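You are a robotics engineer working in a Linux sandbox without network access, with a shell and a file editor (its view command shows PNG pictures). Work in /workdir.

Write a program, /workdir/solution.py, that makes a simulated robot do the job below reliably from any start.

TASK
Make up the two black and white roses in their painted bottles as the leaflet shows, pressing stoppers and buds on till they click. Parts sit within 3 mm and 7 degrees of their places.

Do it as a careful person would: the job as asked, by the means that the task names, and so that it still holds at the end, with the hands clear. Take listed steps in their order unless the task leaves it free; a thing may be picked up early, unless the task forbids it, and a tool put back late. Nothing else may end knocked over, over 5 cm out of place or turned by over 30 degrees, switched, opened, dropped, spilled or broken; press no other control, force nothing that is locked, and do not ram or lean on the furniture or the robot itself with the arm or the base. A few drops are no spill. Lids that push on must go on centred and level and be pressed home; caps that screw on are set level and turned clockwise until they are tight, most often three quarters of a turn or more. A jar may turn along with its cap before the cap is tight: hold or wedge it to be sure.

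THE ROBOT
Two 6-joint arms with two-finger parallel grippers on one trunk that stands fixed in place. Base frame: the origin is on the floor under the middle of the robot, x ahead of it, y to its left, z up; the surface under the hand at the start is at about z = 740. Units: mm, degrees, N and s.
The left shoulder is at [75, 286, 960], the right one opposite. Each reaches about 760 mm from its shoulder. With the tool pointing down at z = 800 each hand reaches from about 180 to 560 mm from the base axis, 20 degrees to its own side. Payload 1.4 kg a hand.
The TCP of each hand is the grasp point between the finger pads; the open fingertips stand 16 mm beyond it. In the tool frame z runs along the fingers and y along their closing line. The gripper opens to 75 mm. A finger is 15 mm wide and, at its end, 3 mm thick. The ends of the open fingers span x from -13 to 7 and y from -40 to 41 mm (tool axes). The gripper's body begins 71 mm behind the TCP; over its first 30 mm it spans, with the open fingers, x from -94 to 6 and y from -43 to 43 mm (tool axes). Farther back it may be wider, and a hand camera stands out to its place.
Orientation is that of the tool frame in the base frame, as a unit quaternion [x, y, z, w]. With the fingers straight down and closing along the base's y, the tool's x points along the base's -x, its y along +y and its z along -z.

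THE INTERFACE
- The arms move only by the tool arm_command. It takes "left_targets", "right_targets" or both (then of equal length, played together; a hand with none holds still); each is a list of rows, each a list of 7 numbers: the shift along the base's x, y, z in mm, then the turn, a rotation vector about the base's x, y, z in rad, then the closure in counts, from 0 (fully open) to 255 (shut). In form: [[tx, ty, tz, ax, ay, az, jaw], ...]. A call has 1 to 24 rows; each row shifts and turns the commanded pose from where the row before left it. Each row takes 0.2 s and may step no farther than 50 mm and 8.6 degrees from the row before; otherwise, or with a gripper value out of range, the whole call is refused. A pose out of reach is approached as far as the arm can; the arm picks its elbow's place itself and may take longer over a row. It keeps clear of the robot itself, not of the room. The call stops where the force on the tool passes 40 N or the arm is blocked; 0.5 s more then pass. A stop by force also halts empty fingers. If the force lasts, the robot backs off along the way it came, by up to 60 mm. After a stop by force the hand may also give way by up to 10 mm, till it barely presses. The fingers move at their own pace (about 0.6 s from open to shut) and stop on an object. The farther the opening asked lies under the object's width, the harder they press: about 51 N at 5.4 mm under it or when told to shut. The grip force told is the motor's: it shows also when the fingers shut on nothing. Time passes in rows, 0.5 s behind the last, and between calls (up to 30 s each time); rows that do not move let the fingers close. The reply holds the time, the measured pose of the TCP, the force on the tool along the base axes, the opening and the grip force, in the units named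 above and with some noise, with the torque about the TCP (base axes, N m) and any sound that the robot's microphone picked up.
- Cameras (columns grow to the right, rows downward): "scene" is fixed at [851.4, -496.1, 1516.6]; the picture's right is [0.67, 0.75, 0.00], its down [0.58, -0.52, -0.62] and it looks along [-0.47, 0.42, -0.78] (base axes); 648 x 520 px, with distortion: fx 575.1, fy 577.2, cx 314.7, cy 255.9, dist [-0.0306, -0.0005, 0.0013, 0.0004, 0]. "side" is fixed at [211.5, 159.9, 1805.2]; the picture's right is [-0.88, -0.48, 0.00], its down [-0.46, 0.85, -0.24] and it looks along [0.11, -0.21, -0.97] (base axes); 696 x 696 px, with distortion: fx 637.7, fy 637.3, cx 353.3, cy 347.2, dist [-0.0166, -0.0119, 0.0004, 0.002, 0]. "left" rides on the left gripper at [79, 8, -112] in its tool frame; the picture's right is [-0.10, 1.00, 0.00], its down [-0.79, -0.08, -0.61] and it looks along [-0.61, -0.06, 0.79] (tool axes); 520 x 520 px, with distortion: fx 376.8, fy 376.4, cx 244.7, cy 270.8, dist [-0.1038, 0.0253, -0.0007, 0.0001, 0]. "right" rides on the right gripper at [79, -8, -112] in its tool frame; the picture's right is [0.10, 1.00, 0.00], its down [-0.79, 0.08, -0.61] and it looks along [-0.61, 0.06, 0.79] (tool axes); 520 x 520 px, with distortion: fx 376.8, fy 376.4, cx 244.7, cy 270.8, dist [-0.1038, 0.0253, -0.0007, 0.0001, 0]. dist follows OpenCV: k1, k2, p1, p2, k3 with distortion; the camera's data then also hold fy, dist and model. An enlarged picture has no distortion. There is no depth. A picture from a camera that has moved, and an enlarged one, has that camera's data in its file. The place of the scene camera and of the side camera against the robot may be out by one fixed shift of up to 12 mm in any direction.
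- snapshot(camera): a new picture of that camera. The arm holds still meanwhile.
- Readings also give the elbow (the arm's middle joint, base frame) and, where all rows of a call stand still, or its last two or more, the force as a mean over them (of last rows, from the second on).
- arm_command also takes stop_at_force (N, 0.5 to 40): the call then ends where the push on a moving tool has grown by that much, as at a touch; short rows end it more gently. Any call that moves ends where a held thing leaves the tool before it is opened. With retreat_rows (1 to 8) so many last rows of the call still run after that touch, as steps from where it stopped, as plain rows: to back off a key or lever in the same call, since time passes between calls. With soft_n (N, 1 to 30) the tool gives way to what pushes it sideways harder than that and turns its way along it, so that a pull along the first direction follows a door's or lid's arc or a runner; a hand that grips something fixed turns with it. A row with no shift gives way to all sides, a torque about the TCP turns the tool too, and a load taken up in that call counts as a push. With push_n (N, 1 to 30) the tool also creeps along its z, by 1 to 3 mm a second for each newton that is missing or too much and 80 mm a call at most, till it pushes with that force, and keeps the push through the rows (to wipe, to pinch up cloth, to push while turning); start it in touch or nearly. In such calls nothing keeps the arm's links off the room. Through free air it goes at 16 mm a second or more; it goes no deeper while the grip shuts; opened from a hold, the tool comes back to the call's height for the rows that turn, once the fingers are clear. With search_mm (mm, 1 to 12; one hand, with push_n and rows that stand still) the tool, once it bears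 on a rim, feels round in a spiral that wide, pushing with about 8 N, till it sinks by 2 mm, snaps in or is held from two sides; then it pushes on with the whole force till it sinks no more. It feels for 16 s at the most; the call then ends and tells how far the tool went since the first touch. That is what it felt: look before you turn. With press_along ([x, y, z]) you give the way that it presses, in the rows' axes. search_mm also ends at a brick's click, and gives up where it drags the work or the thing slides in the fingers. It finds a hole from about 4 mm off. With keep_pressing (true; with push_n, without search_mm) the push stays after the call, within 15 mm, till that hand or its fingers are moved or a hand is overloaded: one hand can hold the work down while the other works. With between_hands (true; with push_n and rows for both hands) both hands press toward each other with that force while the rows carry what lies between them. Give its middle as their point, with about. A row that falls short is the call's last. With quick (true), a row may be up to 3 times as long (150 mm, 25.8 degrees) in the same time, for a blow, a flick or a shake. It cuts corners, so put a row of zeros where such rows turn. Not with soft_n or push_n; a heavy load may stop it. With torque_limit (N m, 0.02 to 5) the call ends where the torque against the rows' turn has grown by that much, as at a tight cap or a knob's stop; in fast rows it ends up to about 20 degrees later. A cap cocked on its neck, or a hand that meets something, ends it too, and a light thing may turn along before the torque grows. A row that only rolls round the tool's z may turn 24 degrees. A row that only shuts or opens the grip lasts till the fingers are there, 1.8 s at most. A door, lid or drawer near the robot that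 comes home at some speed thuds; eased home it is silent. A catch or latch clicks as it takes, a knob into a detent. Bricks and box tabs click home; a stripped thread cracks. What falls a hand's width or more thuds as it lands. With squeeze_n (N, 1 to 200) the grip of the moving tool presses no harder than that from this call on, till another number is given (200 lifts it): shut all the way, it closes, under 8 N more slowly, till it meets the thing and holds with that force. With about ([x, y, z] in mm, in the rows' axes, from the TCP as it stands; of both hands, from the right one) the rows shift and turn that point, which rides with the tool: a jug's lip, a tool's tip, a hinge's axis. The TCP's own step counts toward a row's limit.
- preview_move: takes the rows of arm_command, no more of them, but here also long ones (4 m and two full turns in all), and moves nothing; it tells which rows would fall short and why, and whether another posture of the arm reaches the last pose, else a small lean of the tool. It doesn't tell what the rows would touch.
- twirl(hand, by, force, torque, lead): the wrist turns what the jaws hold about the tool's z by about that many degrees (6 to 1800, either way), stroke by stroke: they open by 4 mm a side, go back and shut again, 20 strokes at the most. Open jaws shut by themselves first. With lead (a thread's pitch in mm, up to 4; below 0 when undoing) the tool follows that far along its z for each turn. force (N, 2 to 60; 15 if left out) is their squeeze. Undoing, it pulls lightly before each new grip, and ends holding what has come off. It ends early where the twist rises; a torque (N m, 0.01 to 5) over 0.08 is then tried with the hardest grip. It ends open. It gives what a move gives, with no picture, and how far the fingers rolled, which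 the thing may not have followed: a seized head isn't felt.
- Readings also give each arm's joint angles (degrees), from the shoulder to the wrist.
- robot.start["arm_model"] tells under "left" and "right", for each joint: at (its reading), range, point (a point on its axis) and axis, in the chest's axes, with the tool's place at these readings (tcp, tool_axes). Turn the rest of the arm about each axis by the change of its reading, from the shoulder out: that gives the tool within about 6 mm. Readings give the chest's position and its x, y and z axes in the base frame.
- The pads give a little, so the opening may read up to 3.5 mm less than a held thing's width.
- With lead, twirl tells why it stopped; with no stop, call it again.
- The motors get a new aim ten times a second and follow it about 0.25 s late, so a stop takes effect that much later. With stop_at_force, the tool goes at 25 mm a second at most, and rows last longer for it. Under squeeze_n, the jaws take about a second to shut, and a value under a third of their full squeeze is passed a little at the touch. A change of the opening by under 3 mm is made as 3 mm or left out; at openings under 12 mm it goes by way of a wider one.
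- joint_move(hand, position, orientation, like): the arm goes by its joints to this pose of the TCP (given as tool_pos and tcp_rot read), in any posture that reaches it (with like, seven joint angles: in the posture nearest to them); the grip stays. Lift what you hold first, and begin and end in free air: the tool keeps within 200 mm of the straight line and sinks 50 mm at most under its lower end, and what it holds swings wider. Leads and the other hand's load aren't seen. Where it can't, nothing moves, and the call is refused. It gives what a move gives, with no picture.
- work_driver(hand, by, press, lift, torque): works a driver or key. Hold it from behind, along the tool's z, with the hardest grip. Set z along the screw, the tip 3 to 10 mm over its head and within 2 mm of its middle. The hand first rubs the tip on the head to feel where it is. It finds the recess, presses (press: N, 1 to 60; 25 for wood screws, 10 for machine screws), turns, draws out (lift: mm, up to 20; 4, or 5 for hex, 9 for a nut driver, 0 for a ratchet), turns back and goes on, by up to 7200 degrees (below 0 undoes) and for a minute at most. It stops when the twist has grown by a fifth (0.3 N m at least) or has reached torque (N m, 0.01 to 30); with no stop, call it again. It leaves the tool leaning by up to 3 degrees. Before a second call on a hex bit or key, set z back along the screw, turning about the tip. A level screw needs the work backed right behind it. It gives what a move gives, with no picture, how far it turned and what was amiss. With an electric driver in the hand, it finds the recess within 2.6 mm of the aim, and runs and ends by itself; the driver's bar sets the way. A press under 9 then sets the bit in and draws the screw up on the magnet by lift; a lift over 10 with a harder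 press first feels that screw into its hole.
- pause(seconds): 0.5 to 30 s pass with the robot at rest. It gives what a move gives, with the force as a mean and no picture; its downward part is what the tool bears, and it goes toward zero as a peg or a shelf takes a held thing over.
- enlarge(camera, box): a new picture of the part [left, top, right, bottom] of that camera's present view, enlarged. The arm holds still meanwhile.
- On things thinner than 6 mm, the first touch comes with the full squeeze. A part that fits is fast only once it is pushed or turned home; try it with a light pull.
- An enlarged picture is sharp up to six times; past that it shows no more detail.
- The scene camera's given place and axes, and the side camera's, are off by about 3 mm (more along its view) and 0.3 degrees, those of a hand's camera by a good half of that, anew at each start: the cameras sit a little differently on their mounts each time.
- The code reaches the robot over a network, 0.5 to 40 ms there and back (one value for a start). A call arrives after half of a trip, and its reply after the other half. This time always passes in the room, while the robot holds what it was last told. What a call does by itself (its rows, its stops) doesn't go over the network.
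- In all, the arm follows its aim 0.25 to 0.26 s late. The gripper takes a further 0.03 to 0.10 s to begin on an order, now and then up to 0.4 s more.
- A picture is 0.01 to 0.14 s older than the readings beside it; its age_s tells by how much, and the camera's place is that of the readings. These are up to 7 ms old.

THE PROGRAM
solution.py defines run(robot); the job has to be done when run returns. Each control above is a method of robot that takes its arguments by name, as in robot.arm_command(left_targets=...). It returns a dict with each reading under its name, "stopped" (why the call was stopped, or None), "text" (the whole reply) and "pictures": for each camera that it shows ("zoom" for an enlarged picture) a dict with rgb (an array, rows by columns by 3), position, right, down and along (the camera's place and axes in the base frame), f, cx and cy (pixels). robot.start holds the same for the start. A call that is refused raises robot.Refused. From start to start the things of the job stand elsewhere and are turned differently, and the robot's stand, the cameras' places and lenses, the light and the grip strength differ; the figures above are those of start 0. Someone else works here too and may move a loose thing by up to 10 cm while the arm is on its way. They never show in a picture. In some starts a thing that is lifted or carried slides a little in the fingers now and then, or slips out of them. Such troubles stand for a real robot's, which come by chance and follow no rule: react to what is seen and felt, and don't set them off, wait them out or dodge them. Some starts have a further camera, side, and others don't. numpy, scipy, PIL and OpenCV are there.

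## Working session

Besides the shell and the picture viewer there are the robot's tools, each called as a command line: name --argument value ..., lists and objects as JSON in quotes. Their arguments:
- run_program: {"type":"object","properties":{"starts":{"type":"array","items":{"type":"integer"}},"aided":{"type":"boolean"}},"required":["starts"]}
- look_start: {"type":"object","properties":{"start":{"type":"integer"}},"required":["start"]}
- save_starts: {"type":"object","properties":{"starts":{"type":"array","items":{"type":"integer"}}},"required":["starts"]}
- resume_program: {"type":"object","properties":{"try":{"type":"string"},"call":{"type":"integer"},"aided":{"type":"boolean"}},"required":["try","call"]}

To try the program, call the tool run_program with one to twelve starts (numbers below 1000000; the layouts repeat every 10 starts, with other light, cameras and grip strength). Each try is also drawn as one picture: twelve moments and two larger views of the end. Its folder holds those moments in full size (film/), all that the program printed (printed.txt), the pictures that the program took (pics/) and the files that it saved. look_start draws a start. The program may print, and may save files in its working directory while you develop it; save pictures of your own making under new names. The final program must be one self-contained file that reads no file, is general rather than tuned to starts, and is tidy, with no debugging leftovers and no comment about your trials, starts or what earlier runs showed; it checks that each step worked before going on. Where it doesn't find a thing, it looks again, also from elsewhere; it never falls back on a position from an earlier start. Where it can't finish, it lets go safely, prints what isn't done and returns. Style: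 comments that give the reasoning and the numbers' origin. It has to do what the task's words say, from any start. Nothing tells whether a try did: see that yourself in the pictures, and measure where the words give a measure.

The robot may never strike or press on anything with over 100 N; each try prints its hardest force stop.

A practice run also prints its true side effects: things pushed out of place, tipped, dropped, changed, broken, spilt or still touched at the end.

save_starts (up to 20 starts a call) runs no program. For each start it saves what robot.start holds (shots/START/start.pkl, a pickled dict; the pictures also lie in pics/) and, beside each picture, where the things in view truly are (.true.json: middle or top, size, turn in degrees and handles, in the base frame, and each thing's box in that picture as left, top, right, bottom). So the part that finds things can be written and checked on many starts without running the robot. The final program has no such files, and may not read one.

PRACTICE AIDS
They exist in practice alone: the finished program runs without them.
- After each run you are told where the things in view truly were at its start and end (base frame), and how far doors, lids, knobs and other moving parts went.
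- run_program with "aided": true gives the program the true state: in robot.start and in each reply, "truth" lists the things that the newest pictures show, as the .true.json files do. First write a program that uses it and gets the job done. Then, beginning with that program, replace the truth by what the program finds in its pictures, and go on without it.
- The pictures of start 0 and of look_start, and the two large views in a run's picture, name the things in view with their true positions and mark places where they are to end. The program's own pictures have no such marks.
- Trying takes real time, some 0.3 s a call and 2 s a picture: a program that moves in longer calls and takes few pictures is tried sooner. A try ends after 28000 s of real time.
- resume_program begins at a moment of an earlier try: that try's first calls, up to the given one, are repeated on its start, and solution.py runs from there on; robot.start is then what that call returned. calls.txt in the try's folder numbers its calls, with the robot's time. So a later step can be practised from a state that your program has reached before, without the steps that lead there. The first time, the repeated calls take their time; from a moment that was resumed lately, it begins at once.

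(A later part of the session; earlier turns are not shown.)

```bash
cd /workdir; wc -l src/*.py; cat src/m_work.py
```

```text
   215 src/a_geom.py
   110 src/b_arm.py
   264 src/c_move.py
   113 src/d_solid.py
   108 src/e_plan.py
   142 src/f_calib.py
   211 src/g_fit.py
   174 src/h_kit.py
    50 src/i_survey.py
    85 src/j_bench.py
   229 src/k_find.py
    37 src/kin0.py
   207 src/l_grip.py
   553 src/m_work.py
  2498 total


# --------------------------------------------------------------------------------------
# The work: looking, taking a part, putting it in its place and checking it there.
# --------------------------------------------------------------------------------------

POISE = 2.5         # mm over its hole or the stem's tip at which a part is finally lined up
PRESS_FIT = 6.0     # mm over its place at which a stopper or a bud is still loose


class Job:
    def __init__(self, robot):
        self.robot = robot
        self.arms = [Arm(robot, "left"), Arm(robot, "right")]
        for arm, other in (self.arms, self.arms[::-1]):
            arm.other = other
        self.bench = Bench()
        self.rng = np.random.default_rng(0)
        self.plan = None
        self.stale = False          # whether the base may have been moved since it was last found

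    # ---- moving about ----

    def space(self, arm, others_way=()):
        other, solids = arm.other, self.bench.solids() + [LOW_GROUND]
        if other.held:
            solids += [hull.at(other.tool @ other.held.grip) for hull in other.held.kind.hulls]
        load = carry(arm.held.grip, arm.held.kind.skin) if arm.held else None
        return Space(arm, solids, other, load=load, others_way=others_way)

    def move(self, arm, q, rest=4):
        arm.trim()
        if arm.calls > 40:
            arm.take_up()
        for margin in (14, 25, 25):
            if arm.go(self.space(arm).path(q, self.rng, margin), rest):
                return
        raise Trouble("the %s arm is stopped on its way" % arm.name)

    def park(self, arm):
        if not arm.parked:
            try:
                self.move(arm, PARKED, 0)
            except Trouble:
                if arm.other.held:
                    raise
                # The other arm may be what shuts it in.
                self.move(arm.other, PARKED, 0)
                self.move(arm, PARKED, 0)

    def back_off(self, arm):
        """Draw an empty hand back, or raise a full one, till it is in free air."""
        across, _, along = arm.tool[:3, :3].T
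        ways = [Z] if arm.held else unit([-along, across - along, -across - along, across, -across, Z])
        poses = shifted(arm.tool, np.arange(0, 130, 8)[:, None, None] * ways)
        gaps = self.space(arm).gaps(arm.errors.joints(poses).reshape(-1, 6)).reshape(poses.shape[:2])
        if arm.held:
            gaps[0] = min(gaps[0], gaps[gaps > -50].min(initial=0))      # its load may be in a hole or on the stem
        free = np.logical_and.accumulate(gaps > np.minimum(gaps[0], 3) - 1)
        best = np.unravel_index(np.argmax(np.where(free, np.minimum(gaps, 12), -99)), gaps.shape)
        if best[0]:
            arm.glide(poses[best])

    # ---- looking ----

    def look(self, arm, point=None, width=None):
        view = arm.look(point, width)
        view.screens += arm.other.solids()
        return view

    def watch(self, arm, targets, rate, others_way=()):
        """Take a hand to where its camera sees the targets: for each of some things, points in it.
        rate gives a cost to each direction from which it might look."""
        middle, other = np.vstack(list(targets.values())).mean(0), arm.other
        arm.trim()
        q, cameras = arm.vantages(np.tile(middle, (8000, 1)), (180, 380), self.rng)
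        space = self.space(arm, others_way)
        valid = space.within_limits(q)
        q, eyes = q[valid], cameras[valid, :3, 3]
        costs = rate(unit(eyes - middle)) + 0.07 * norm(eyes - middle) + 0.04 * np.abs(q - arm.q).max(1)
        order = np.argsort(costs)[:1200]
        order = order[space.gaps(q[order]) > 16][:80]
        screens = {*self.bench.screens(), *targets, self.bench.leaflet, *other.solids()}
        centres, radii = Space(other, []).spheres(other.q)
        for i in order:
            for thing, points in targets.items():
                costs[i] += 60 * np.any([screen.hides(eyes[i], points) for screen in screens - {thing}], 0).mean()
            offsets = centres[radii > 13] - eyes[i]
            in_line = norm(np.cross(offsets, unit(middle - eyes[i]))) < radii[radii > 13]
            costs[i] += 80 * (in_line & (norm(offsets) < norm(middle - eyes[i]))).any()
        for i in sorted(order, key=costs.__getitem__)[:4]:
            try:
                return self.move(arm, q[i])
            except Trouble:
                continue
        raise Trouble("the %s hand finds no place to look from" % arm.name)

    def first_look(self):
        """Survey the bench, calibrate both arms on it and find everything."""
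        bench = self.bench
        for arm in self.arms:
            arm.take_up()
        # The base is rich in features that both hands can see, and it is where exactness counts.
        views = survey(self.arms, UNSEEN, 19, bench.base.last_seen, self.rng)
        points = adjust(self.arms, views, feature_tracks(views))
        balance_colours(self.arms, views)
        for view in views:
            view.doubt = 0.4
        find_base(bench.base, views)
        bench.board, bench.leaflet = bench.base.T, find_leaflet(points)
        find_parts(bench, views, bench.parts)
        note("survey", views=views, points=points)

    def search(self, part):
        """Survey the bench anew, from other places, for a part that is not where it was. True if found."""
        bench = self.bench
        for arm in self.arms:
            arm.trim()
        views = survey(self.arms, bench.solids() + UNSEEN[:1], 15, part.last_seen, self.rng)
        before, self.stale = bench.base.T, False
        find_base(bench.base, views)
        for other in bench.parts:
            if other.done:
                other.T = bench.base.T @ inv(before) @ other.T
        find_parts(bench, views, [other for other in bench.parts if not other.done])
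        note("survey", views=views, missing=str([str(p) for p in bench.parts if p.T is None]))
        return part.T is not None

    def lost(self, part):
        part.last_seen, part.T = part.middle, None
        return Trouble("the %s is not where it should be" % part)

    def inspect(self, part):
        """Look at a loose part closely, from several sides."""
        arm = self.arms[int(part.middle[1] < 0)]
        self.park(arm.other)
        ways = [[-0.6, 1, 1.3], [-0.6, -1, 1.3]]
        if part.kind is BUD:
            # Only its ends, a hole and a spiral, tell clearly which way it lies. If it stands, its taper does.
            along = part.T[:3, 2] if abs(part.T[2, 2]) < 0.7 else Y
            ways = [Z, 0.6 * Z + along, 0.6 * Z - along]
        views = []
        for way in ways:
            self.watch(arm, {part: carry(part.T, part.kind.skin[:8])}, lambda sights: 0.8 * angle(sights, way))
            views.append(self.look(arm, part.middle, 2 * part.shape.radius + 30))
        ends = [np.eye(4), BUD.end_over_end] if part.kind is BUD else [np.eye(4)]
        tries = [Part(part.kind, part.colour, part.T @ end) for end in ends]
        for guess in tries:
            fit_part(guess, views, self.bench.screens([part]), 2.5)
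        best = max(tries, key=lambda guess: guess.support + 0.04 * guess.T[2, 2])
        note("inspect", best, *views, support=[guess.support for guess in tries], moved=best.middle - part.middle, tilt=angle(best.T[:3, 2], Z))
        if best.support < FOUND:
            raise self.lost(part)
        part.T = best.T
        if part.kind is PLATE:
            # Its outline is the same four ways round; the likeliest is the nearest to how it stood in its holder.
            poses = [best.T @ end @ pose(about(Z, half)) for end in (np.eye(4), PLATE.end_over_end) for half in (0, 180)]
            part.T = min(poses, key=lambda T: norm(step_to(self.bench.board, T)[3:]))

    # ---- taking ----

    def approach(self, arm, part, grasp, opening):
        """Bring the fingers to a pose on the part, looking once more on the way."""
        self.park(arm.other)
        arm.set_gap(opening, 0)
        ways = arm.errors.joints(backed(part.T @ grasp, np.arange(45, 140, 10)[:, None]))
        self.move(arm, ways[np.argmax(np.minimum(self.space(arm).gaps(ways), 10))])
        before = part.T
        view = self.look(arm, part.middle, 2 * part.shape.radius + 25)
        fit([part], [view], [loose([2, 2, 0.7], 2, 4)], self.bench.screens([part]), reach=5)
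        note("approach", part, view, support=part.support, seen=part.seen, moved=step_to(before, part.T))
        if part.support < 0.8 * FOUND and part.seen[0] > 0.15:
            part.T = before
            raise self.lost(part)
        arm.glide(backed(part.T @ grasp, 2), 2)
        arm.settle(part.T @ grasp, 10 * Z, 1.0, tries=10)
        note("at grasp", miss=step_to(arm.tool, part.T @ grasp))
        if norm(step_to(arm.tool, part.T @ grasp)[:3]) > 7.5:      # shutting now would only flick it away
            raise Trouble("the fingers cannot get round the %s" % part)

    def take(self, part, plan):
        arm, width = plan.arm, plan.hold.width
        self.approach(arm, part, plan.grasp, plan.opening)
        arm.set_gap(0, 8, squeeze_n=part.kind.squeeze)
        note("shut", gap=arm.gap, grip=arm.grip)
        if not 0.75 * width - 1.5 < arm.gap < width + 3:
            arm.set_gap(plan.opening)
            raise Trouble("the fingers did not close on the %s" % part)
        arm.held, arm.held_gap, part.grip = part, arm.gap, inv(arm.tool) @ part.T
        # The fingers centre the part and square it to their pads.
        spot, axis = carry(part.grip, np.mean(plan.hold.heights) * Z), part.grip[:3, 2]
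        part.grip = pose(swing(axis, axis * [1, 0, 1]), spot * [1, 0, 1]) @ shifted(part.grip, -spot)
        # One that did not sit right in its place has to come all the way out of it.
        inside = self.bench.is_due(part) and norm(step_to(self.mouth_pose(part), part.T)[:2]) < 8
        arm.glide(shifted(arm.tool, (HOVER + self.depth(arm, part) if inside else LIFT) * Z))

    @staticmethod
    def grip_spread(arm):
        """Between flat pads a part can slide, and swing about the closing line, more than anything else."""
        axes = block_diag(*[arm.tool[:3, :3]] * 2)
        return axes @ np.diag(np.array([2.5, 1, 2.5, 2, 6, 2]) ** 2) @ axes.T

    def check_grip(self, arm):
        """See how the part lies in the fingers. False if it cannot be made out."""
        part, tool = arm.held, arm.tool
        part.T = tool @ part.grip
        view = self.look(arm, part.middle, 2 * part.shape.radius + 30)
        view.doubt = 0.3
        tries = []
        slides = np.arange(0, max(0.6 * part.kind.length, 20), 8)
        for slide, swung in [*itertools.product(slides, [0]), *itertools.product((0, 8), (20, -20, 40, -40))]:
            slid = pose(about(Y, swung), (TIP - 5) * Z - slide * tool[2, :3]) @ pose(p=(5 - TIP) * Z)
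            tries.append(Body(part.shape, tool @ slid @ part.grip, part.tint))
            fit(tries[-1:], [view], [self.grip_spread(arm)], reach=6)
            if tries[0].support > 0.5:
                break
        best = max(tries, key=lambda body: body.support + 0.08 * (body is tries[0]))
        moved = step_to(part.grip, inv(tool) @ best.T) #dev
        if best.support > 0.8 * FOUND:
            part.T, part.grip = best.T, inv(tool) @ best.T
        note("grip", part, view, support=[tries[0].support, best.support], seen=best.seen, moved=moved, gap=arm.gap)
        return best.support > 0.8 * FOUND

    def let_go(self, arm, at):
        """Leave the part at that pose. The fingers open as far as gives them most room on both sides."""
        part, arm.held, least = arm.held, None, min(self.plan.hold.width + LET_GO, OPEN)
        arm.relax()
        things = [solid for solid in self.bench.solids() if solid.high[2] > BOARD_TOP + 3]
        for _ in range(3):
            arm.set_gap(least)
            if arm.gap > least - 2.5:
                break
            # They have met the petals round them from within, so they have to let go higher up.
            arm.set_gap(arm.held_gap)
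            arm.settle(shifted(arm.tool, 3.5 * Z), 10 * Z, 1.0, tries=6)
        part.T, part.grip = at, None
        way = backed(arm.tool, np.array([0, 8, 20, 40])[:, None])
        wider = itertools.takewhile(lambda gap: gap <= OPEN and Planner.gaps(arm, way[:1], things, gap)[0] > 2,
                                    least + np.array([4, 9, 15]))
        best = max([least, *wider], key=lambda gap: Planner.gaps(arm, way, things + part.solids(), gap).min())
        if best > least:
            arm.set_gap(best)
        arm.glide(way[-1] if Planner.gaps(arm, way[-1:], things, best)[0] > -1 else way[-2])
        self.back_off(arm)

    def set_aside(self, arm, plan, height=0.0):
        part = arm.held
        goal = shifted(plan.goal @ inv(part.grip), height * Z)
        self.park(arm.other)
        self.move(arm, arm.errors.joints(shifted(goal, LIFT * Z)), 0)
        arm.glide(shifted(goal, 1 * Z), 2)
        arm.settle(goal, part.grip[:3, 3], (3, 3, 1), tries=6)
        self.let_go(arm, plan.goal)

    # ---- putting in place ----

    def mouth_pose(self, part):
        """The pose nearest to its present one in which the part's foot is just at its hole's mouth."""
        place = self.bench.place_of(part)
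        R = swing(part.T[:3, 2], place[:3, 2]) @ part.T[:3, :3]
        if part.kind.period == 180:
            R = place[:3, :3] @ about(Z, 0 if R[:, 0] @ place[:3, 0] > 0 else 180)
        return pose(R, carry(place, self.bench.travel(part) * Z))

    def seated_pose(self, part):
        return shifted(self.mouth_pose(part), -self.bench.travel(part) * part.host.T[:3, 2])

    def compare(self, part, views, spread, scales):
        """Fit a part and its host to the same views, allowing more and more error till their edges are met.

        The first view is the working hand's and the last the onlooker's. The host stays where it is
        known to be, so whatever it seems to have moved is an error of the arms. Returns the part's
        pose, corrections for the two arms, and which views show the part and which the host.
        """
        host = part.host
        # The stem ends up hidden in the petals, but the last part on it tells where it is.
        things = [part, host] + [top for top in self.bench.parts if top.done and top.host is host and host.kind is STEM][-1:]
        own = loose(2, 0.3, 0.6) if host.kind is BASE else loose(2.5, 0.6, 0.01)
        tied = len(things) - 1
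        fits = []
        for scale in scales:
            bodies = [Body(thing.shape, thing.T, thing.tint) for thing in things]
            for view in views:
                view.doubt = 0.15 if view is views[0] else 3 * scale
            hosts = np.kron(np.ones((tied, tied)), scale ** 2 * own) + np.kron(np.diag(range(tied)), loose(0.5, 1, 4))
            slips = fit(bodies, views, [scale ** 2 * spread, hosts], self.bench.screens(things),
                        reach=3 + 5 * scale, starts=14)
            supports, seen = np.array([(body.supports, body.seen) for body in bodies]).transpose(1, 0, 2)
            fits.append(((supports * np.minimum(seen, 0.2)).sum() * 0.9 ** len(fits), bodies, slips, supports, seen))
            if not ((supports < FOUND) & (seen > 0.1)).any():
                break
        _, bodies, slips, supports, seen = max(fits, key=lambda entry: entry[0])
        back = host.T @ inv(bodies[1].T)
        shown = (supports > FOUND) & (seen > 0.04)
        note("compare", part, *views, bodies=bodies, support=supports, seen=seen, fits=len(fits), moved=step_to(part.T, bodies[0].T),
             host=step_to(*(shifted(T, T[:3, :3] @ (part.seat[:3, 3] + self.bench.travel(part) * Z)) for T in (host.T, bodies[1].T))), slip=slips[-1])
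        return back @ bodies[0].T, (back, back @ pose(p=-slips[-1])), shown[0], shown[1:].any(0)

    def adopt(self, arm, part, T, corrections):
        for looker, correction in zip((arm, arm.other), corrections):
            looker.trim(correction)
        part.T = T
        if arm.held:
            part.grip = inv(arm.tool) @ T

    def triangulate(self, arm, part, targets, frame, spread, slope, others_way=()):
        """Find a part against its host, the other hand looking on from as many places as it takes
        till two views from differing sides show both. frame: the middle and width of the pictures."""
        others, good = [], [carry(arm.tool @ arm.errors.mount, 0 * Z)]
        for _ in range(4):
            sides = unit((np.reshape(good, (-1, 3)) - frame[0]) * [1, 1, 0])

            def rate(ways):
                cost = 60 * ((unit(ways * [1, 1, 0]) @ sides.T) ** 2).sum(1) + 0.3 * np.abs(90 - angle(ways, Z) - slope)
                return cost + sum(50 * np.exp(-angle(ways, view.eye - frame[0]) / 20) for view in others)

            self.watch(arm.other, targets, rate, others_way)
            others.append(self.look(arm.other, *frame))
            views = [self.look(arm, *frame), *others]
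            T, corrections, shows_part, shows_host = self.compare(part, views, spread, (1, 2))
            good = [view.eye for view, both in zip(views, shows_part & shows_host) if both]
            if any(30 < angle(*((np.array(pair) - frame[0]) * [1, 1, 0])) < 150 for pair in itertools.combinations(good, 2)):
                return self.adopt(arm, part, T, corrections)
            if len(others) > 1 and not shows_part.any():
                break
        self.stale |= not shows_host.any()
        raise Trouble("the %s cannot be made out against the %s" % (part, part.host))

    def frame(self, arm, part):
        """The middle and width of pictures that show a held part and the mouth under it."""
        part.T = arm.tool @ part.grip
        mouth, top = self.mouth_pose(part)[:3, 3], carry(part.T, min(part.kind.length, 45) * Z)
        low = mouth - (20 if part.host.kind is STEM else 14) * Z
        return (top + low) / 2, max(norm(top - low) + 16, np.ptp(part.shape.vertices[:, :2]) + 20)

    def hover(self, arm, part, plan):
        """Hold the part a little over its hole or the stem's tip, and measure where it is."""
        arm.take_up()
        frame = self.frame(arm, part)
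        mouth = self.mouth_pose(part)[:3, 3]
        depths = [1, 3, 6] if part.host.kind is STEM else [-1]
        targets = {part: carry(part.T, np.outer([1, 6], Z)), part.host: mouth - np.outer(depths, Z)}
        way = arm.line_to(plan.goal @ inv(part.grip), spacing=35)
        self.triangulate(arm, part, targets, frame, self.grip_spread(arm), 35 if part.host.kind is BASE else 22, way)

    def line_up(self, arm, part, depth, play):
        """Poise the part so that a dip takes it through the middle of the ledge at that depth."""
        within = max(0.22, 0.35 * play)
        turned_within = np.array((1, 1, 0.4) if part.kind is PLATE else (1.3, 1.3, 2.0))
        poise = 1.6 if depth else POISE
        for attempt in range(5):
            ledge = shifted(self.mouth_pose(part), -depth * Z)
            down = arm.effect(ledge[:3, 3])[:3, 1]
            goal = shifted(ledge, poise * down / down[2]) @ inv(part.grip)
            if norm(step_to(arm.tool, goal)[:3]) > 8:
                arm.glide(shifted(goal, 3 * Z), 1)
            ok = arm.settle(goal, part.grip[:3, 3], (within, within, 0.45 * poise), turned_within, down)
            arm.play([], 2)
            note("settled", ok=ok, miss=step_to(goal @ part.grip, arm.tool @ part.grip))
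            frame = self.frame(arm, part)
            views = [self.look(looker, *frame) for looker in (arm, arm.other)]
            T, corrections, shows_part, _ = self.compare(part, views, self.grip_spread(arm), (0.2, 1))
            if not shows_part.any():
                return False
            self.adopt(arm, part, T, corrections)
            miss = step_to(shifted(self.mouth_pose(part), -depth * Z), part.T)
            note("lined", miss=miss, aim=miss[:3] - down * miss[2] / down[2])
            # A dip that fails does no harm, so the demands are eased from one look to the next.
            aimed = miss[2] < poise + 2 and norm(miss[:3] - down * miss[2] / down[2]) < 1.4 * within + 0.13 * attempt
            if miss[2] < -1.5 or aimed and (np.abs(miss[3:]) < (1.4 + 0.25 * attempt) * turned_within).all():
                return True
        return False

    def depth(self, arm, part):
        """How far a held part has gone in."""
        part.T = arm.tool @ part.grip
        return self.mouth_pose(part)[2, 3] - part.T[2, 3]

    def enter(self, arm, part):
        """Work the part past each ledge. A light dip shows whether it is over the hole."""
        for depth, play in part.kind.ledges:
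            beyond, dips = 4.5 if depth == part.kind.ledges[-1][0] else 2.8, 5 if play < 1 else 2
            while self.depth(arm, part) < depth + 0.55 * beyond:
                if not dips or not self.line_up(arm, part, depth, play):
                    return False
                arm.dip(part.grip[:3, 3], depth + beyond - self.depth(arm, part))
                note("dipped", force=arm.force, off=step_to(self.mouth_pose(part), part.T), passed=self.depth(arm, part) > depth + 0.55 * beyond)
                arm.relax()
                dips -= 1
        return True

    def lower(self, arm, part, drop):
        """Run the part down to so far above its place, in steps short enough to do no harm if it jams."""
        axis, mouth = part.host.T[:3, 2], self.mouth_pose(part)
        end, stalls = self.bench.travel(part) - drop, 0
        while (depth := self.depth(arm, part)) < end - 2.5:
            arm.glide(shifted(mouth, -min(depth + 16, end) * axis) @ inv(part.grip), 2, spacing=4)
            note("down", force=arm.force, off=step_to(shifted(mouth, -min(depth + 16, end) * axis), arm.tool @ part.grip))
            if self.depth(arm, part) < min(depth + 6, end - 2.5):
                stalls += 1
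                if stalls > 3:
                    return False
                eased = shifted(mouth, (1 - self.depth(arm, part)) * axis) @ inv(part.grip)
                arm.settle(eased, part.grip[:3, 3], (0.5, 0.5, 2), (1, 1, 2), tries=6)
                arm.dip(part.grip[:3, 3], min(4, end - self.depth(arm, part)))
        return True

    def press(self, arm, part):
        """Press a stopper or a bud home while it is still in the fingers. The click ends this."""
        self.park(arm.other)
        arm.set_gap(0, 5, squeeze_n=200)
        arm.held_gap = arm.gap
        for _ in range(3):
            seat = self.seated_pose(part)
            height = np.clip(self.bench.travel(part) - self.depth(arm, part) + 1, 0, PRESS_FIT)
            arm.settle(shifted(seat, height * Z) @ inv(part.grip), part.grip[:3, 3], (0.7, 0.7, 1.5), (1.3, 1.3, 3), tries=8)
            arm.dip(part.grip[:3, 3], self.bench.travel(part) - self.depth(arm, part) + 1.5)
            note("landed", off=step_to(seat, arm.tool @ part.grip), gap=arm.gap)
            arm.push_down(seat[:3, 3] + part.kind.length / 4 * Z, 34)
            note("pressed", off=step_to(seat, arm.tool @ part.grip), gap=arm.gap)

    def put_in(self, arm, part, plan):
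        """Bring a held part to its place and let go of it there; a stopper or a bud only once it has clicked."""
        above = shifted(plan.goal, (self.bench.travel(part) + HOVER) * Z)
        # Where petals stand round the fingers, it is let go a little higher than need be.
        drop = PRESS_FIT if part.kind in PRESSED else plan.drop + 1.5 * (plan.drop > 1)
        self.park(arm.other)
        self.move(arm, arm.errors.joints(above @ inv(part.grip)))
        arm.pressing, arm.clicked = part.kind in PRESSED, False
        try:
            for _ in range(3):
                self.hover(arm, part, plan)
                if self.enter(arm, part) and self.lower(arm, part, drop):
                    if not arm.pressing:
                        break
                    self.press(arm, part)
                arm.glide(shifted(self.mouth_pose(part), HOVER * Z) @ inv(part.grip))
            else:
                raise Trouble("the %s would not go in" % part)
        except Click:
            pass
            note("click", off=step_to(self.seated_pose(part), arm.tool @ part.grip), force=arm.force, gap=arm.gap)
        finally:
            arm.pressing = False
        part.T = arm.tool @ part.grip
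        self.let_go(arm, self.seated_pose(part))

    def check(self, arm, part):
        """See from two sides that the part sits in its place."""
        frame = part.middle, 2 * part.shape.radius + 50
        try:
            self.triangulate(arm, part, {part: carry(part.T, part.kind.skin[:10])}, frame, loose([2.5, 2.5, 3.5], 3, 6), 35)
        except Trouble:
            raise self.lost(part) from None
        miss = step_to(self.seated_pose(part), part.T)
        note("check", part, off=miss, tilt=angle(part.T[:3, 2], Z))
        if norm(miss[:3]) > 3.5 or norm(miss[3:]) > 6:
            raise Trouble("the %s does not sit right" % part)

    # ---- the whole of one part ----

    def planner(self, part):
        return Planner(self.bench, part, self.arms, self.rng)

    def advance(self, part):
        """Take the part one stage further; it is done when it sits in its place."""
        note("attempt", part)
        for arm in self.arms:
            self.back_off(arm)
        arm = next((arm for arm in self.arms if arm.held), None)
        fresh = arm is None
        if fresh:
            if (part.T is None or self.stale) and not self.search(part):
                raise Trouble("the %s is not in sight" % part)
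            self.inspect(part)
            try:
                self.plan = self.planner(part).plan()
            except Trouble:
                neighbour = self.bench.is_due(part) and self.bench.neighbour(part)
                if not neighbour:
                    raise
                return self.advance(neighbour)      # its turn has not come, so it is only moved out of the way
            arm = self.plan.arm
            note("plan", part, arm=arm.name, pitch=np.degrees(np.arctan2(self.plan.grasp[2, 0], -self.plan.grasp[2, 2])), width=self.plan.hold.width, opening=self.plan.opening, drop=self.plan.drop, cost=self.plan.cost, goal=self.plan.goal[:3, 3], tilt=angle(self.plan.goal[:3, 2], Z))
            self.take(part, self.plan)
        part = arm.held
        known = self.check_grip(arm)
        slid = step_to(inv(self.plan.grasp), part.grip)
        if not (fresh and known and norm(slid[:3]) < 4 and norm(slid[3:]) < 8):
            self.plan = self.planner(part).onward(arm, self.plan.hold, known and fresh or part.kind is PLATE)
            note("replan", drop=self.plan.drop, cost=self.plan.cost, goal=self.plan.goal[:3, 3], slid=slid)
        if self.plan.drop is None:
            return self.set_aside(arm, self.plan, 0 if known else 8)
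        self.put_in(arm, part, self.plan)
        seated = part.T
        try:
            self.check(arm, part)
        except Trouble:
            # A click tells that it is home. So does its lying nowhere about, if the petals hide it.
            if part.kind not in PRESSED and (part.T is not None or part.host.kind is not STEM or self.search(part)):
                raise
            part.T = seated
        part.done = True

    def persist(self, step, goal_met, attempts=16):
        """Repeat a step, through whatever goes wrong, till its goal is met. False if it never is."""
        for attempt in range(attempts + 1):
            try:
                if goal_met():
                    return True
                if attempt < attempts:
                    step()
            except (Trouble, self.robot.Refused, ValueError) as mishap:      # the last: a fit that degenerates
                print("Trying again:", mishap)
                note("TROUBLE", what=repr(mishap), where=str([f.name + str(f.lineno) for f in traceback.extract_tb(mishap.__traceback__)][1:]))
        return False

    def hands_free(self):
        return not any(arm.held for arm in self.arms)

    def work(self):
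        """Do all that can be done, in the leaflet's order."""
        bench = self.bench
        if not self.persist(self.first_look, lambda: bench.board is not None, 3):
            return
        for part in bench.parts[1:] * (not bench.parts[0].done):
            self.persist(lambda: self.advance(part),
                         lambda: self.hands_free() and (part.T is None or not self.planner(part).will_be_shut_in()), 4)
        for part in bench.parts:
            if not self.persist(lambda: self.advance(part), lambda: part.done):
                return

    def withdraw(self):
        """Put down whatever is still held, and take both hands well away."""
        for arm in self.arms:
            self.back_off(arm)
        for arm in self.arms:
            if arm.held:
                self.check_grip(arm)
                self.set_aside(arm, self.planner(arm.held).onward(arm, self.plan.hold, False))
        for arm in self.arms:
            self.park(arm)


def run(robot):
    job = Job(robot)
    try:
        job.work()
    finally:
        if job.bench.board is not None:
            job.persist(job.withdraw, lambda: job.hands_free() and all(arm.parked for arm in job.arms), 4)
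        undone = [str(part) for part in job.bench.parts if not part.done]
        print("Not in place: " + ", ".join(undone) if undone else "Both roses are made up.")
```

```bash
cd /workdir; cat src/l_grip.py
```

```text
# --------------------------------------------------------------------------------------
# Choosing a grip. Thousands of random ones are sifted by reach and by clearance.
# --------------------------------------------------------------------------------------

HOVER = 14.0        # mm over its hole or the stem's tip at which a part is first looked at
LET_GO = 6.0        # mm by which the fingers open to let go
LIFT = 45.0         # mm by which a part is raised from the bench before it is carried


def backed(T, distance):
    """Tool poses drawn back along the fingers."""
    return shifted(T, -distance * T[..., :3, 2])


class Plan:
    """How one arm takes a part and where it lets go of it.

    grasp: the tool in the part's frame.  opening: of the fingers as they come.  goal: the part's
    pose at the end.  drop: how far above its place it must be let go for the fingers to stay
    clear; None if it is only set aside, to be gripped anew.
    """

    def __init__(self, cost, arm, hold, grasp, opening, goal, drop=None):
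        self.cost, self.arm, self.hold, self.grasp = cost, arm, hold, grasp
        self.opening, self.goal, self.drop = opening, goal, drop


class Planner:
    """Plans for one part on the bench as it stands."""

    def __init__(self, bench, part, arms, rng):
        self.bench, self.arms, self.part, self.kind, self.rng = bench, arms, part, part.kind, rng
        self.solids = bench.solids([part])
        self.floors = [solid for solid in self.solids if solid.high[2] < BOARD_TOP + 3]
        self.things = [solid for solid in self.solids if solid not in self.floors]
        self.graze = 0.0        # mm by which the fingertips may seem to cut into the bench as they take it

    @cached_property
    def later(self):
        """The planner for the time when the part's turn has come."""
        return Planner(*self.bench.when_due(self.part), self.arms, self.rng)

    @staticmethod
    def strain(arm, poses):
        """A cost for little room at the joints' ends, which corrections need; inf out of reach."""
        q = arm.errors.joints(poses)
        room = np.minimum(q - np.maximum(arm.limits[:, 0], [-180, -180, 45, -180, 0, -180]), arm.limits[:, 1] - q).min(-1)
        return np.where(Space(arm, []).within_limits(q), np.maximum(18 - room, 0), np.inf)

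    @staticmethod
    def gaps(arm, poses, solids, opening):
        q = arm.errors.joints(poses)
        return Space(arm, solids, gap=opening).gaps(q.reshape(-1, 6), 12.0).reshape(q.shape[:-1])

    def access(self, arm, poses, opening, graze=0.0):
        """A cost for little room round the fingers as they come to tool poses; inf if there is none."""
        room, height = np.zeros(len(poses)), self.gaps(arm, poses, self.floors, opening) + graze
        rows = np.flatnonzero(height > 0.5)
        way = [backed(poses[rows], d) for d in (0, 8, 20, 45, 70)] + [shifted(poses[rows], d * Z) for d in (20, LIFT)]
        room[rows] = self.gaps(arm, np.stack(way), self.things, opening).min(0)
        return np.where(room > 1, 40 / np.maximum(room, 1) + 12 / np.maximum(height, 0.5), np.inf)

    def takes(self, arm, hold, T, grasps, costs, enough):
        """The rows of the grasps that work on the part at T, with their openings and costs."""
        picks = T @ grasps
        costs = costs + 0.7 * self.strain(arm, picks) + 0.1 * angle(picks[:, :3, 2], -Z)
        order = np.argsort(costs)[:np.isfinite(costs).sum()]
        gripped = [self.kind.hulls[hold.hull]]
        beside = [hull for hull in self.kind.hulls if hull not in gripped]
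        # If it seems sunk into the bench, that is lower just here than the arms make it.
        graze = self.graze - np.clip(clearance(self.floors, carry(T, self.kind.rim)[None], 0.0)[0], -2, 0)
        found = np.zeros((0, 3))
        # In a tight spot the fingers open less, and may brush a leaf of the part itself.
        for spare, tested, brush in ((16, 4 * enough, 1), (16, 12 * enough, 1), (7, 40 * enough, -2)):
            opening, tight = min(hold.width + spare, OPEN), np.zeros(len(grasps))
            tips = hand_spheres(opening, arm.side)[:6]
            rows = order[clearance(self.floors, carry(picks[order], tips[:, :3]), tips[:, 3]) + graze > 0.5]
            rows = np.setdiff1d(rows[:tested], found[:, 0])
            for hulls, gap, need in ((beside, hold.width, brush), (beside, opening, brush), (gripped, opening, 2)):
                hand = hand_spheres(gap, arm.side)
                room = clearance(hulls, carry(grasps[rows], hand[:, :3]), hand[:, 3])
                tight[rows] = np.maximum(tight[rows], 2 - room)
                rows = rows[room > need]
            totals = costs[rows] + self.access(arm, picks[rows], opening, graze) + 16 - spare + 20 * tight[rows]
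            found = np.vstack([found, np.c_[rows, np.full(len(rows), opening), totals][np.isfinite(totals)]])
            if len(found) >= enough:
                break
        return found[:, 0].astype(int), found[:, 1], found[:, 2]

    def placings(self, arm, hold, grasps, costs, T=None):
        """Plans that bring the part to its place: from the pose T, or as it is held if there is none."""
        travel = self.bench.travel(self.part)
        step = {PLATE: 0, SPRIG: 180}.get(self.kind, 1)         # between the turns that it may have
        goals = self.bench.place_of(self.part) @ pose(about(Z, step * self.rng.integers(360, size=len(grasps))))
        places = goals @ grasps
        costs = costs + 1.5 * self.strain(arm, np.stack([places, shifted(places, (travel + HOVER) * Z)])).sum(0)
        if T is None:
            rows = np.argsort(costs)[:min(np.isfinite(costs).sum(), 150)]
            openings, costs, need = 0 * rows, costs[rows], -0.5
        else:
            (rows, openings, costs), need = self.takes(arm, hold, T, grasps, costs, 40), 1
        heights, opening = np.r_[0.5:14:2, np.linspace(15, travel + HOVER, 2 + int(travel / 12))], hold.width + LET_GO
        clear = self.gaps(arm, shifted(places[rows], heights[:, None, None] * Z), self.solids, opening) > need
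        drops = heights[np.argmax(np.logical_and.accumulate(clear[::-1])[::-1], 0)]
        leaving = np.stack([backed(shifted(places[rows], drops[:, None] * Z), d) for d in (8, 20, 45)])
        leaving = self.gaps(arm, leaving, self.solids, opening) > need - 0.5
        good = clear[-1] & leaving[:2].all(0) & (drops < (1 if self.kind in PRESSED else min(travel - 6, 13 - need)))
        costs = costs + 1.2 * drops + 60 * ~leaving[2]
        return [Plan(costs[i], arm, hold, grasps[rows[i]], openings[i], goals[rows[i]], drops[i])
                for i in np.flatnonzero(good)]

    def direct(self, T):
        """The best plan that takes the part from T straight to its place, or None."""
        plans = [plan for hold, arm in itertools.product(self.kind.holds, self.arms)
                 for plan in self.placings(arm, hold, *hold.grasps(self.rng, 6000, False), T)]
        return min(plans, key=lambda plan: plan.cost, default=None)

    def set_downs(self, arm, hold, grasps, openings, costs):
        """Plans that leave the part, held by one of the grasps, at rest on a free spot of the board."""
        rng, count = self.rng, 12000
        # On its thin edges the plate would fall over.
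        rests = np.array([X, -X]) if self.kind is PLATE else np.vstack([-Z, self.kind.rests])
        # The fingers have to come from above, and lie about level with each other.
        odds = (grasps[:, :3, 2] @ rests.T > 0.35) * np.exp(-(grasps[:, :3, 1] @ rests.T / 0.2) ** 2) + 1e-9
        odds[:, 0] *= 5
        which, rest = np.unravel_index(rng.choice(odds.size, count, p=odds.ravel() / odds.sum()), odds.shape)
        downs = rests[rest]
        R = about(Z, rng.uniform(0, 360, count)) @ swing(downs, -Z)
        spots = rng.uniform([-95, 150, 0.8], [110, 320, 0.8], (count, 3))        # beside the roses, on the board
        spots[::2, 1] *= -1
        spots = carry(self.bench.board, spots)
        spots -= R @ self.kind.shape.middle * [1, 1, 0] + np.outer((R[:, 2] @ self.kind.rim.T).min(1), Z)
        goals = pose(R, spots)
        puts = goals @ grasps[which]
        costs = costs[which] + 0.7 * self.strain(arm, puts) + 0.1 * angle(puts[:, :3, 2], -Z)
        # The more room it has there, the more ways there are to grip it.
        rows = np.flatnonzero(np.isfinite(costs))
        raised = [solid for solid in self.things if solid.high[2] > BOARD_TOP]
        room = clearance(raised, carry(goals[rows], self.kind.skin), 0.0)
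        costs[rows] += np.where(room > 8, 30 - room, np.inf)
        plans = []
        for upright in (True, False):
            own = np.where((R[:, 2, 2] > 0.99) == upright, costs + rng.uniform(0, 15, count), np.inf)
            rows = np.argsort(own)[:min(np.isfinite(own).sum(), 200)]
            totals = costs[rows] + self.access(arm, puts[rows], hold.width + LET_GO)
            plans += [Plan(total, arm, hold, grasps[which[row]], openings[which[row]], goals[row])
                      for row, total in zip(rows, totals) if total < np.inf][:12]
        return plans

    def best_set_down(self, plans):
        """The plan after which the part is easiest to put in its place, or else nearest upright."""
        plans.sort(key=lambda plan: plan.cost + 0.2 * angle(plan.goal[:3, 2], Z))
        scored = []
        for plan in plans[:24]:
            after = self.later.direct(plan.goal)
            scored.append((plan.cost + (after.cost if after else 200 + angle(plan.goal[:3, 2], Z)), plan))
            if sum(score < 200 for score, _ in scored) >= 3:
                break
        if not scored:
            raise Trouble("no grip reaches the %s" % self.part)
        return min(scored, key=lambda entry: entry[0])[1]

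    def grips(self, count=30000):
        """For each arm and hold, the grasps of any pitch that reach the part, their openings and costs."""
        for hold, arm in itertools.product(self.kind.holds, self.arms):
            grasps, costs = hold.grasps(self.rng, count, True)
            rows, openings, costs = self.takes(arm, hold, self.part.T, grasps, costs, 150)
            if len(rows):
                yield arm, hold, grasps[rows], openings, costs

    def choice(self):
        return max((len(grasps) for _, _, grasps, _, _ in self.grips()), default=0)

    def will_be_shut_in(self):
        """Whether the roses will bar nearly all grasps by the time that the part's turn has come."""
        if norm(self.part.middle - self.bench.base.middle) > 230:
            return False
        later = self.later.choice()
        return later < 25 and self.choice() > 3 * later + 10

    def plan(self):
        part, due = self.part, self.bench.is_due(self.part)
        if self.kind is SLEEVE:
            # Its ends are alike: whichever suits better is the top.
            ends = [(self.later.direct(T), T) for T in (part.T, part.T @ SLEEVE.end_over_end)]
            part.T = min(ends, key=lambda end: end[0].cost if end[0] else 999 - end[1][2, 2])[1]
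        plan = due and self.direct(part.T)
        if plan:
            return plan
        if self.kind is PLATE:      # once it lies flat, no grip on it can stand it in its slot
            raise Trouble("no grip reaches the %s" % part)
        count = 30000 if self.choice() > 60 else 250000         # few grasps fit in an awkward spot
        for self.graze in (0.0, 1.5, 3.0):      # the arm is soft enough to rest a fingertip on the board
            plans = [plan for grips in self.grips(count) for plan in self.set_downs(*grips)]
            if plans:
                break
        return self.best_set_down(plans)

    def onward(self, arm, hold, to_place):
        """A plan for the part as the arm now holds it."""
        grasps = np.tile(inv(self.part.grip), (400, 1, 1))
        plans = self.placings(arm, hold, grasps, np.zeros(400)) if to_place and self.bench.is_due(self.part) else []
        if plans:
            return min(plans, key=lambda plan: plan.cost)
        return self.best_set_down(self.set_downs(arm, hold, grasps[:1], [0], np.zeros(1)))
```

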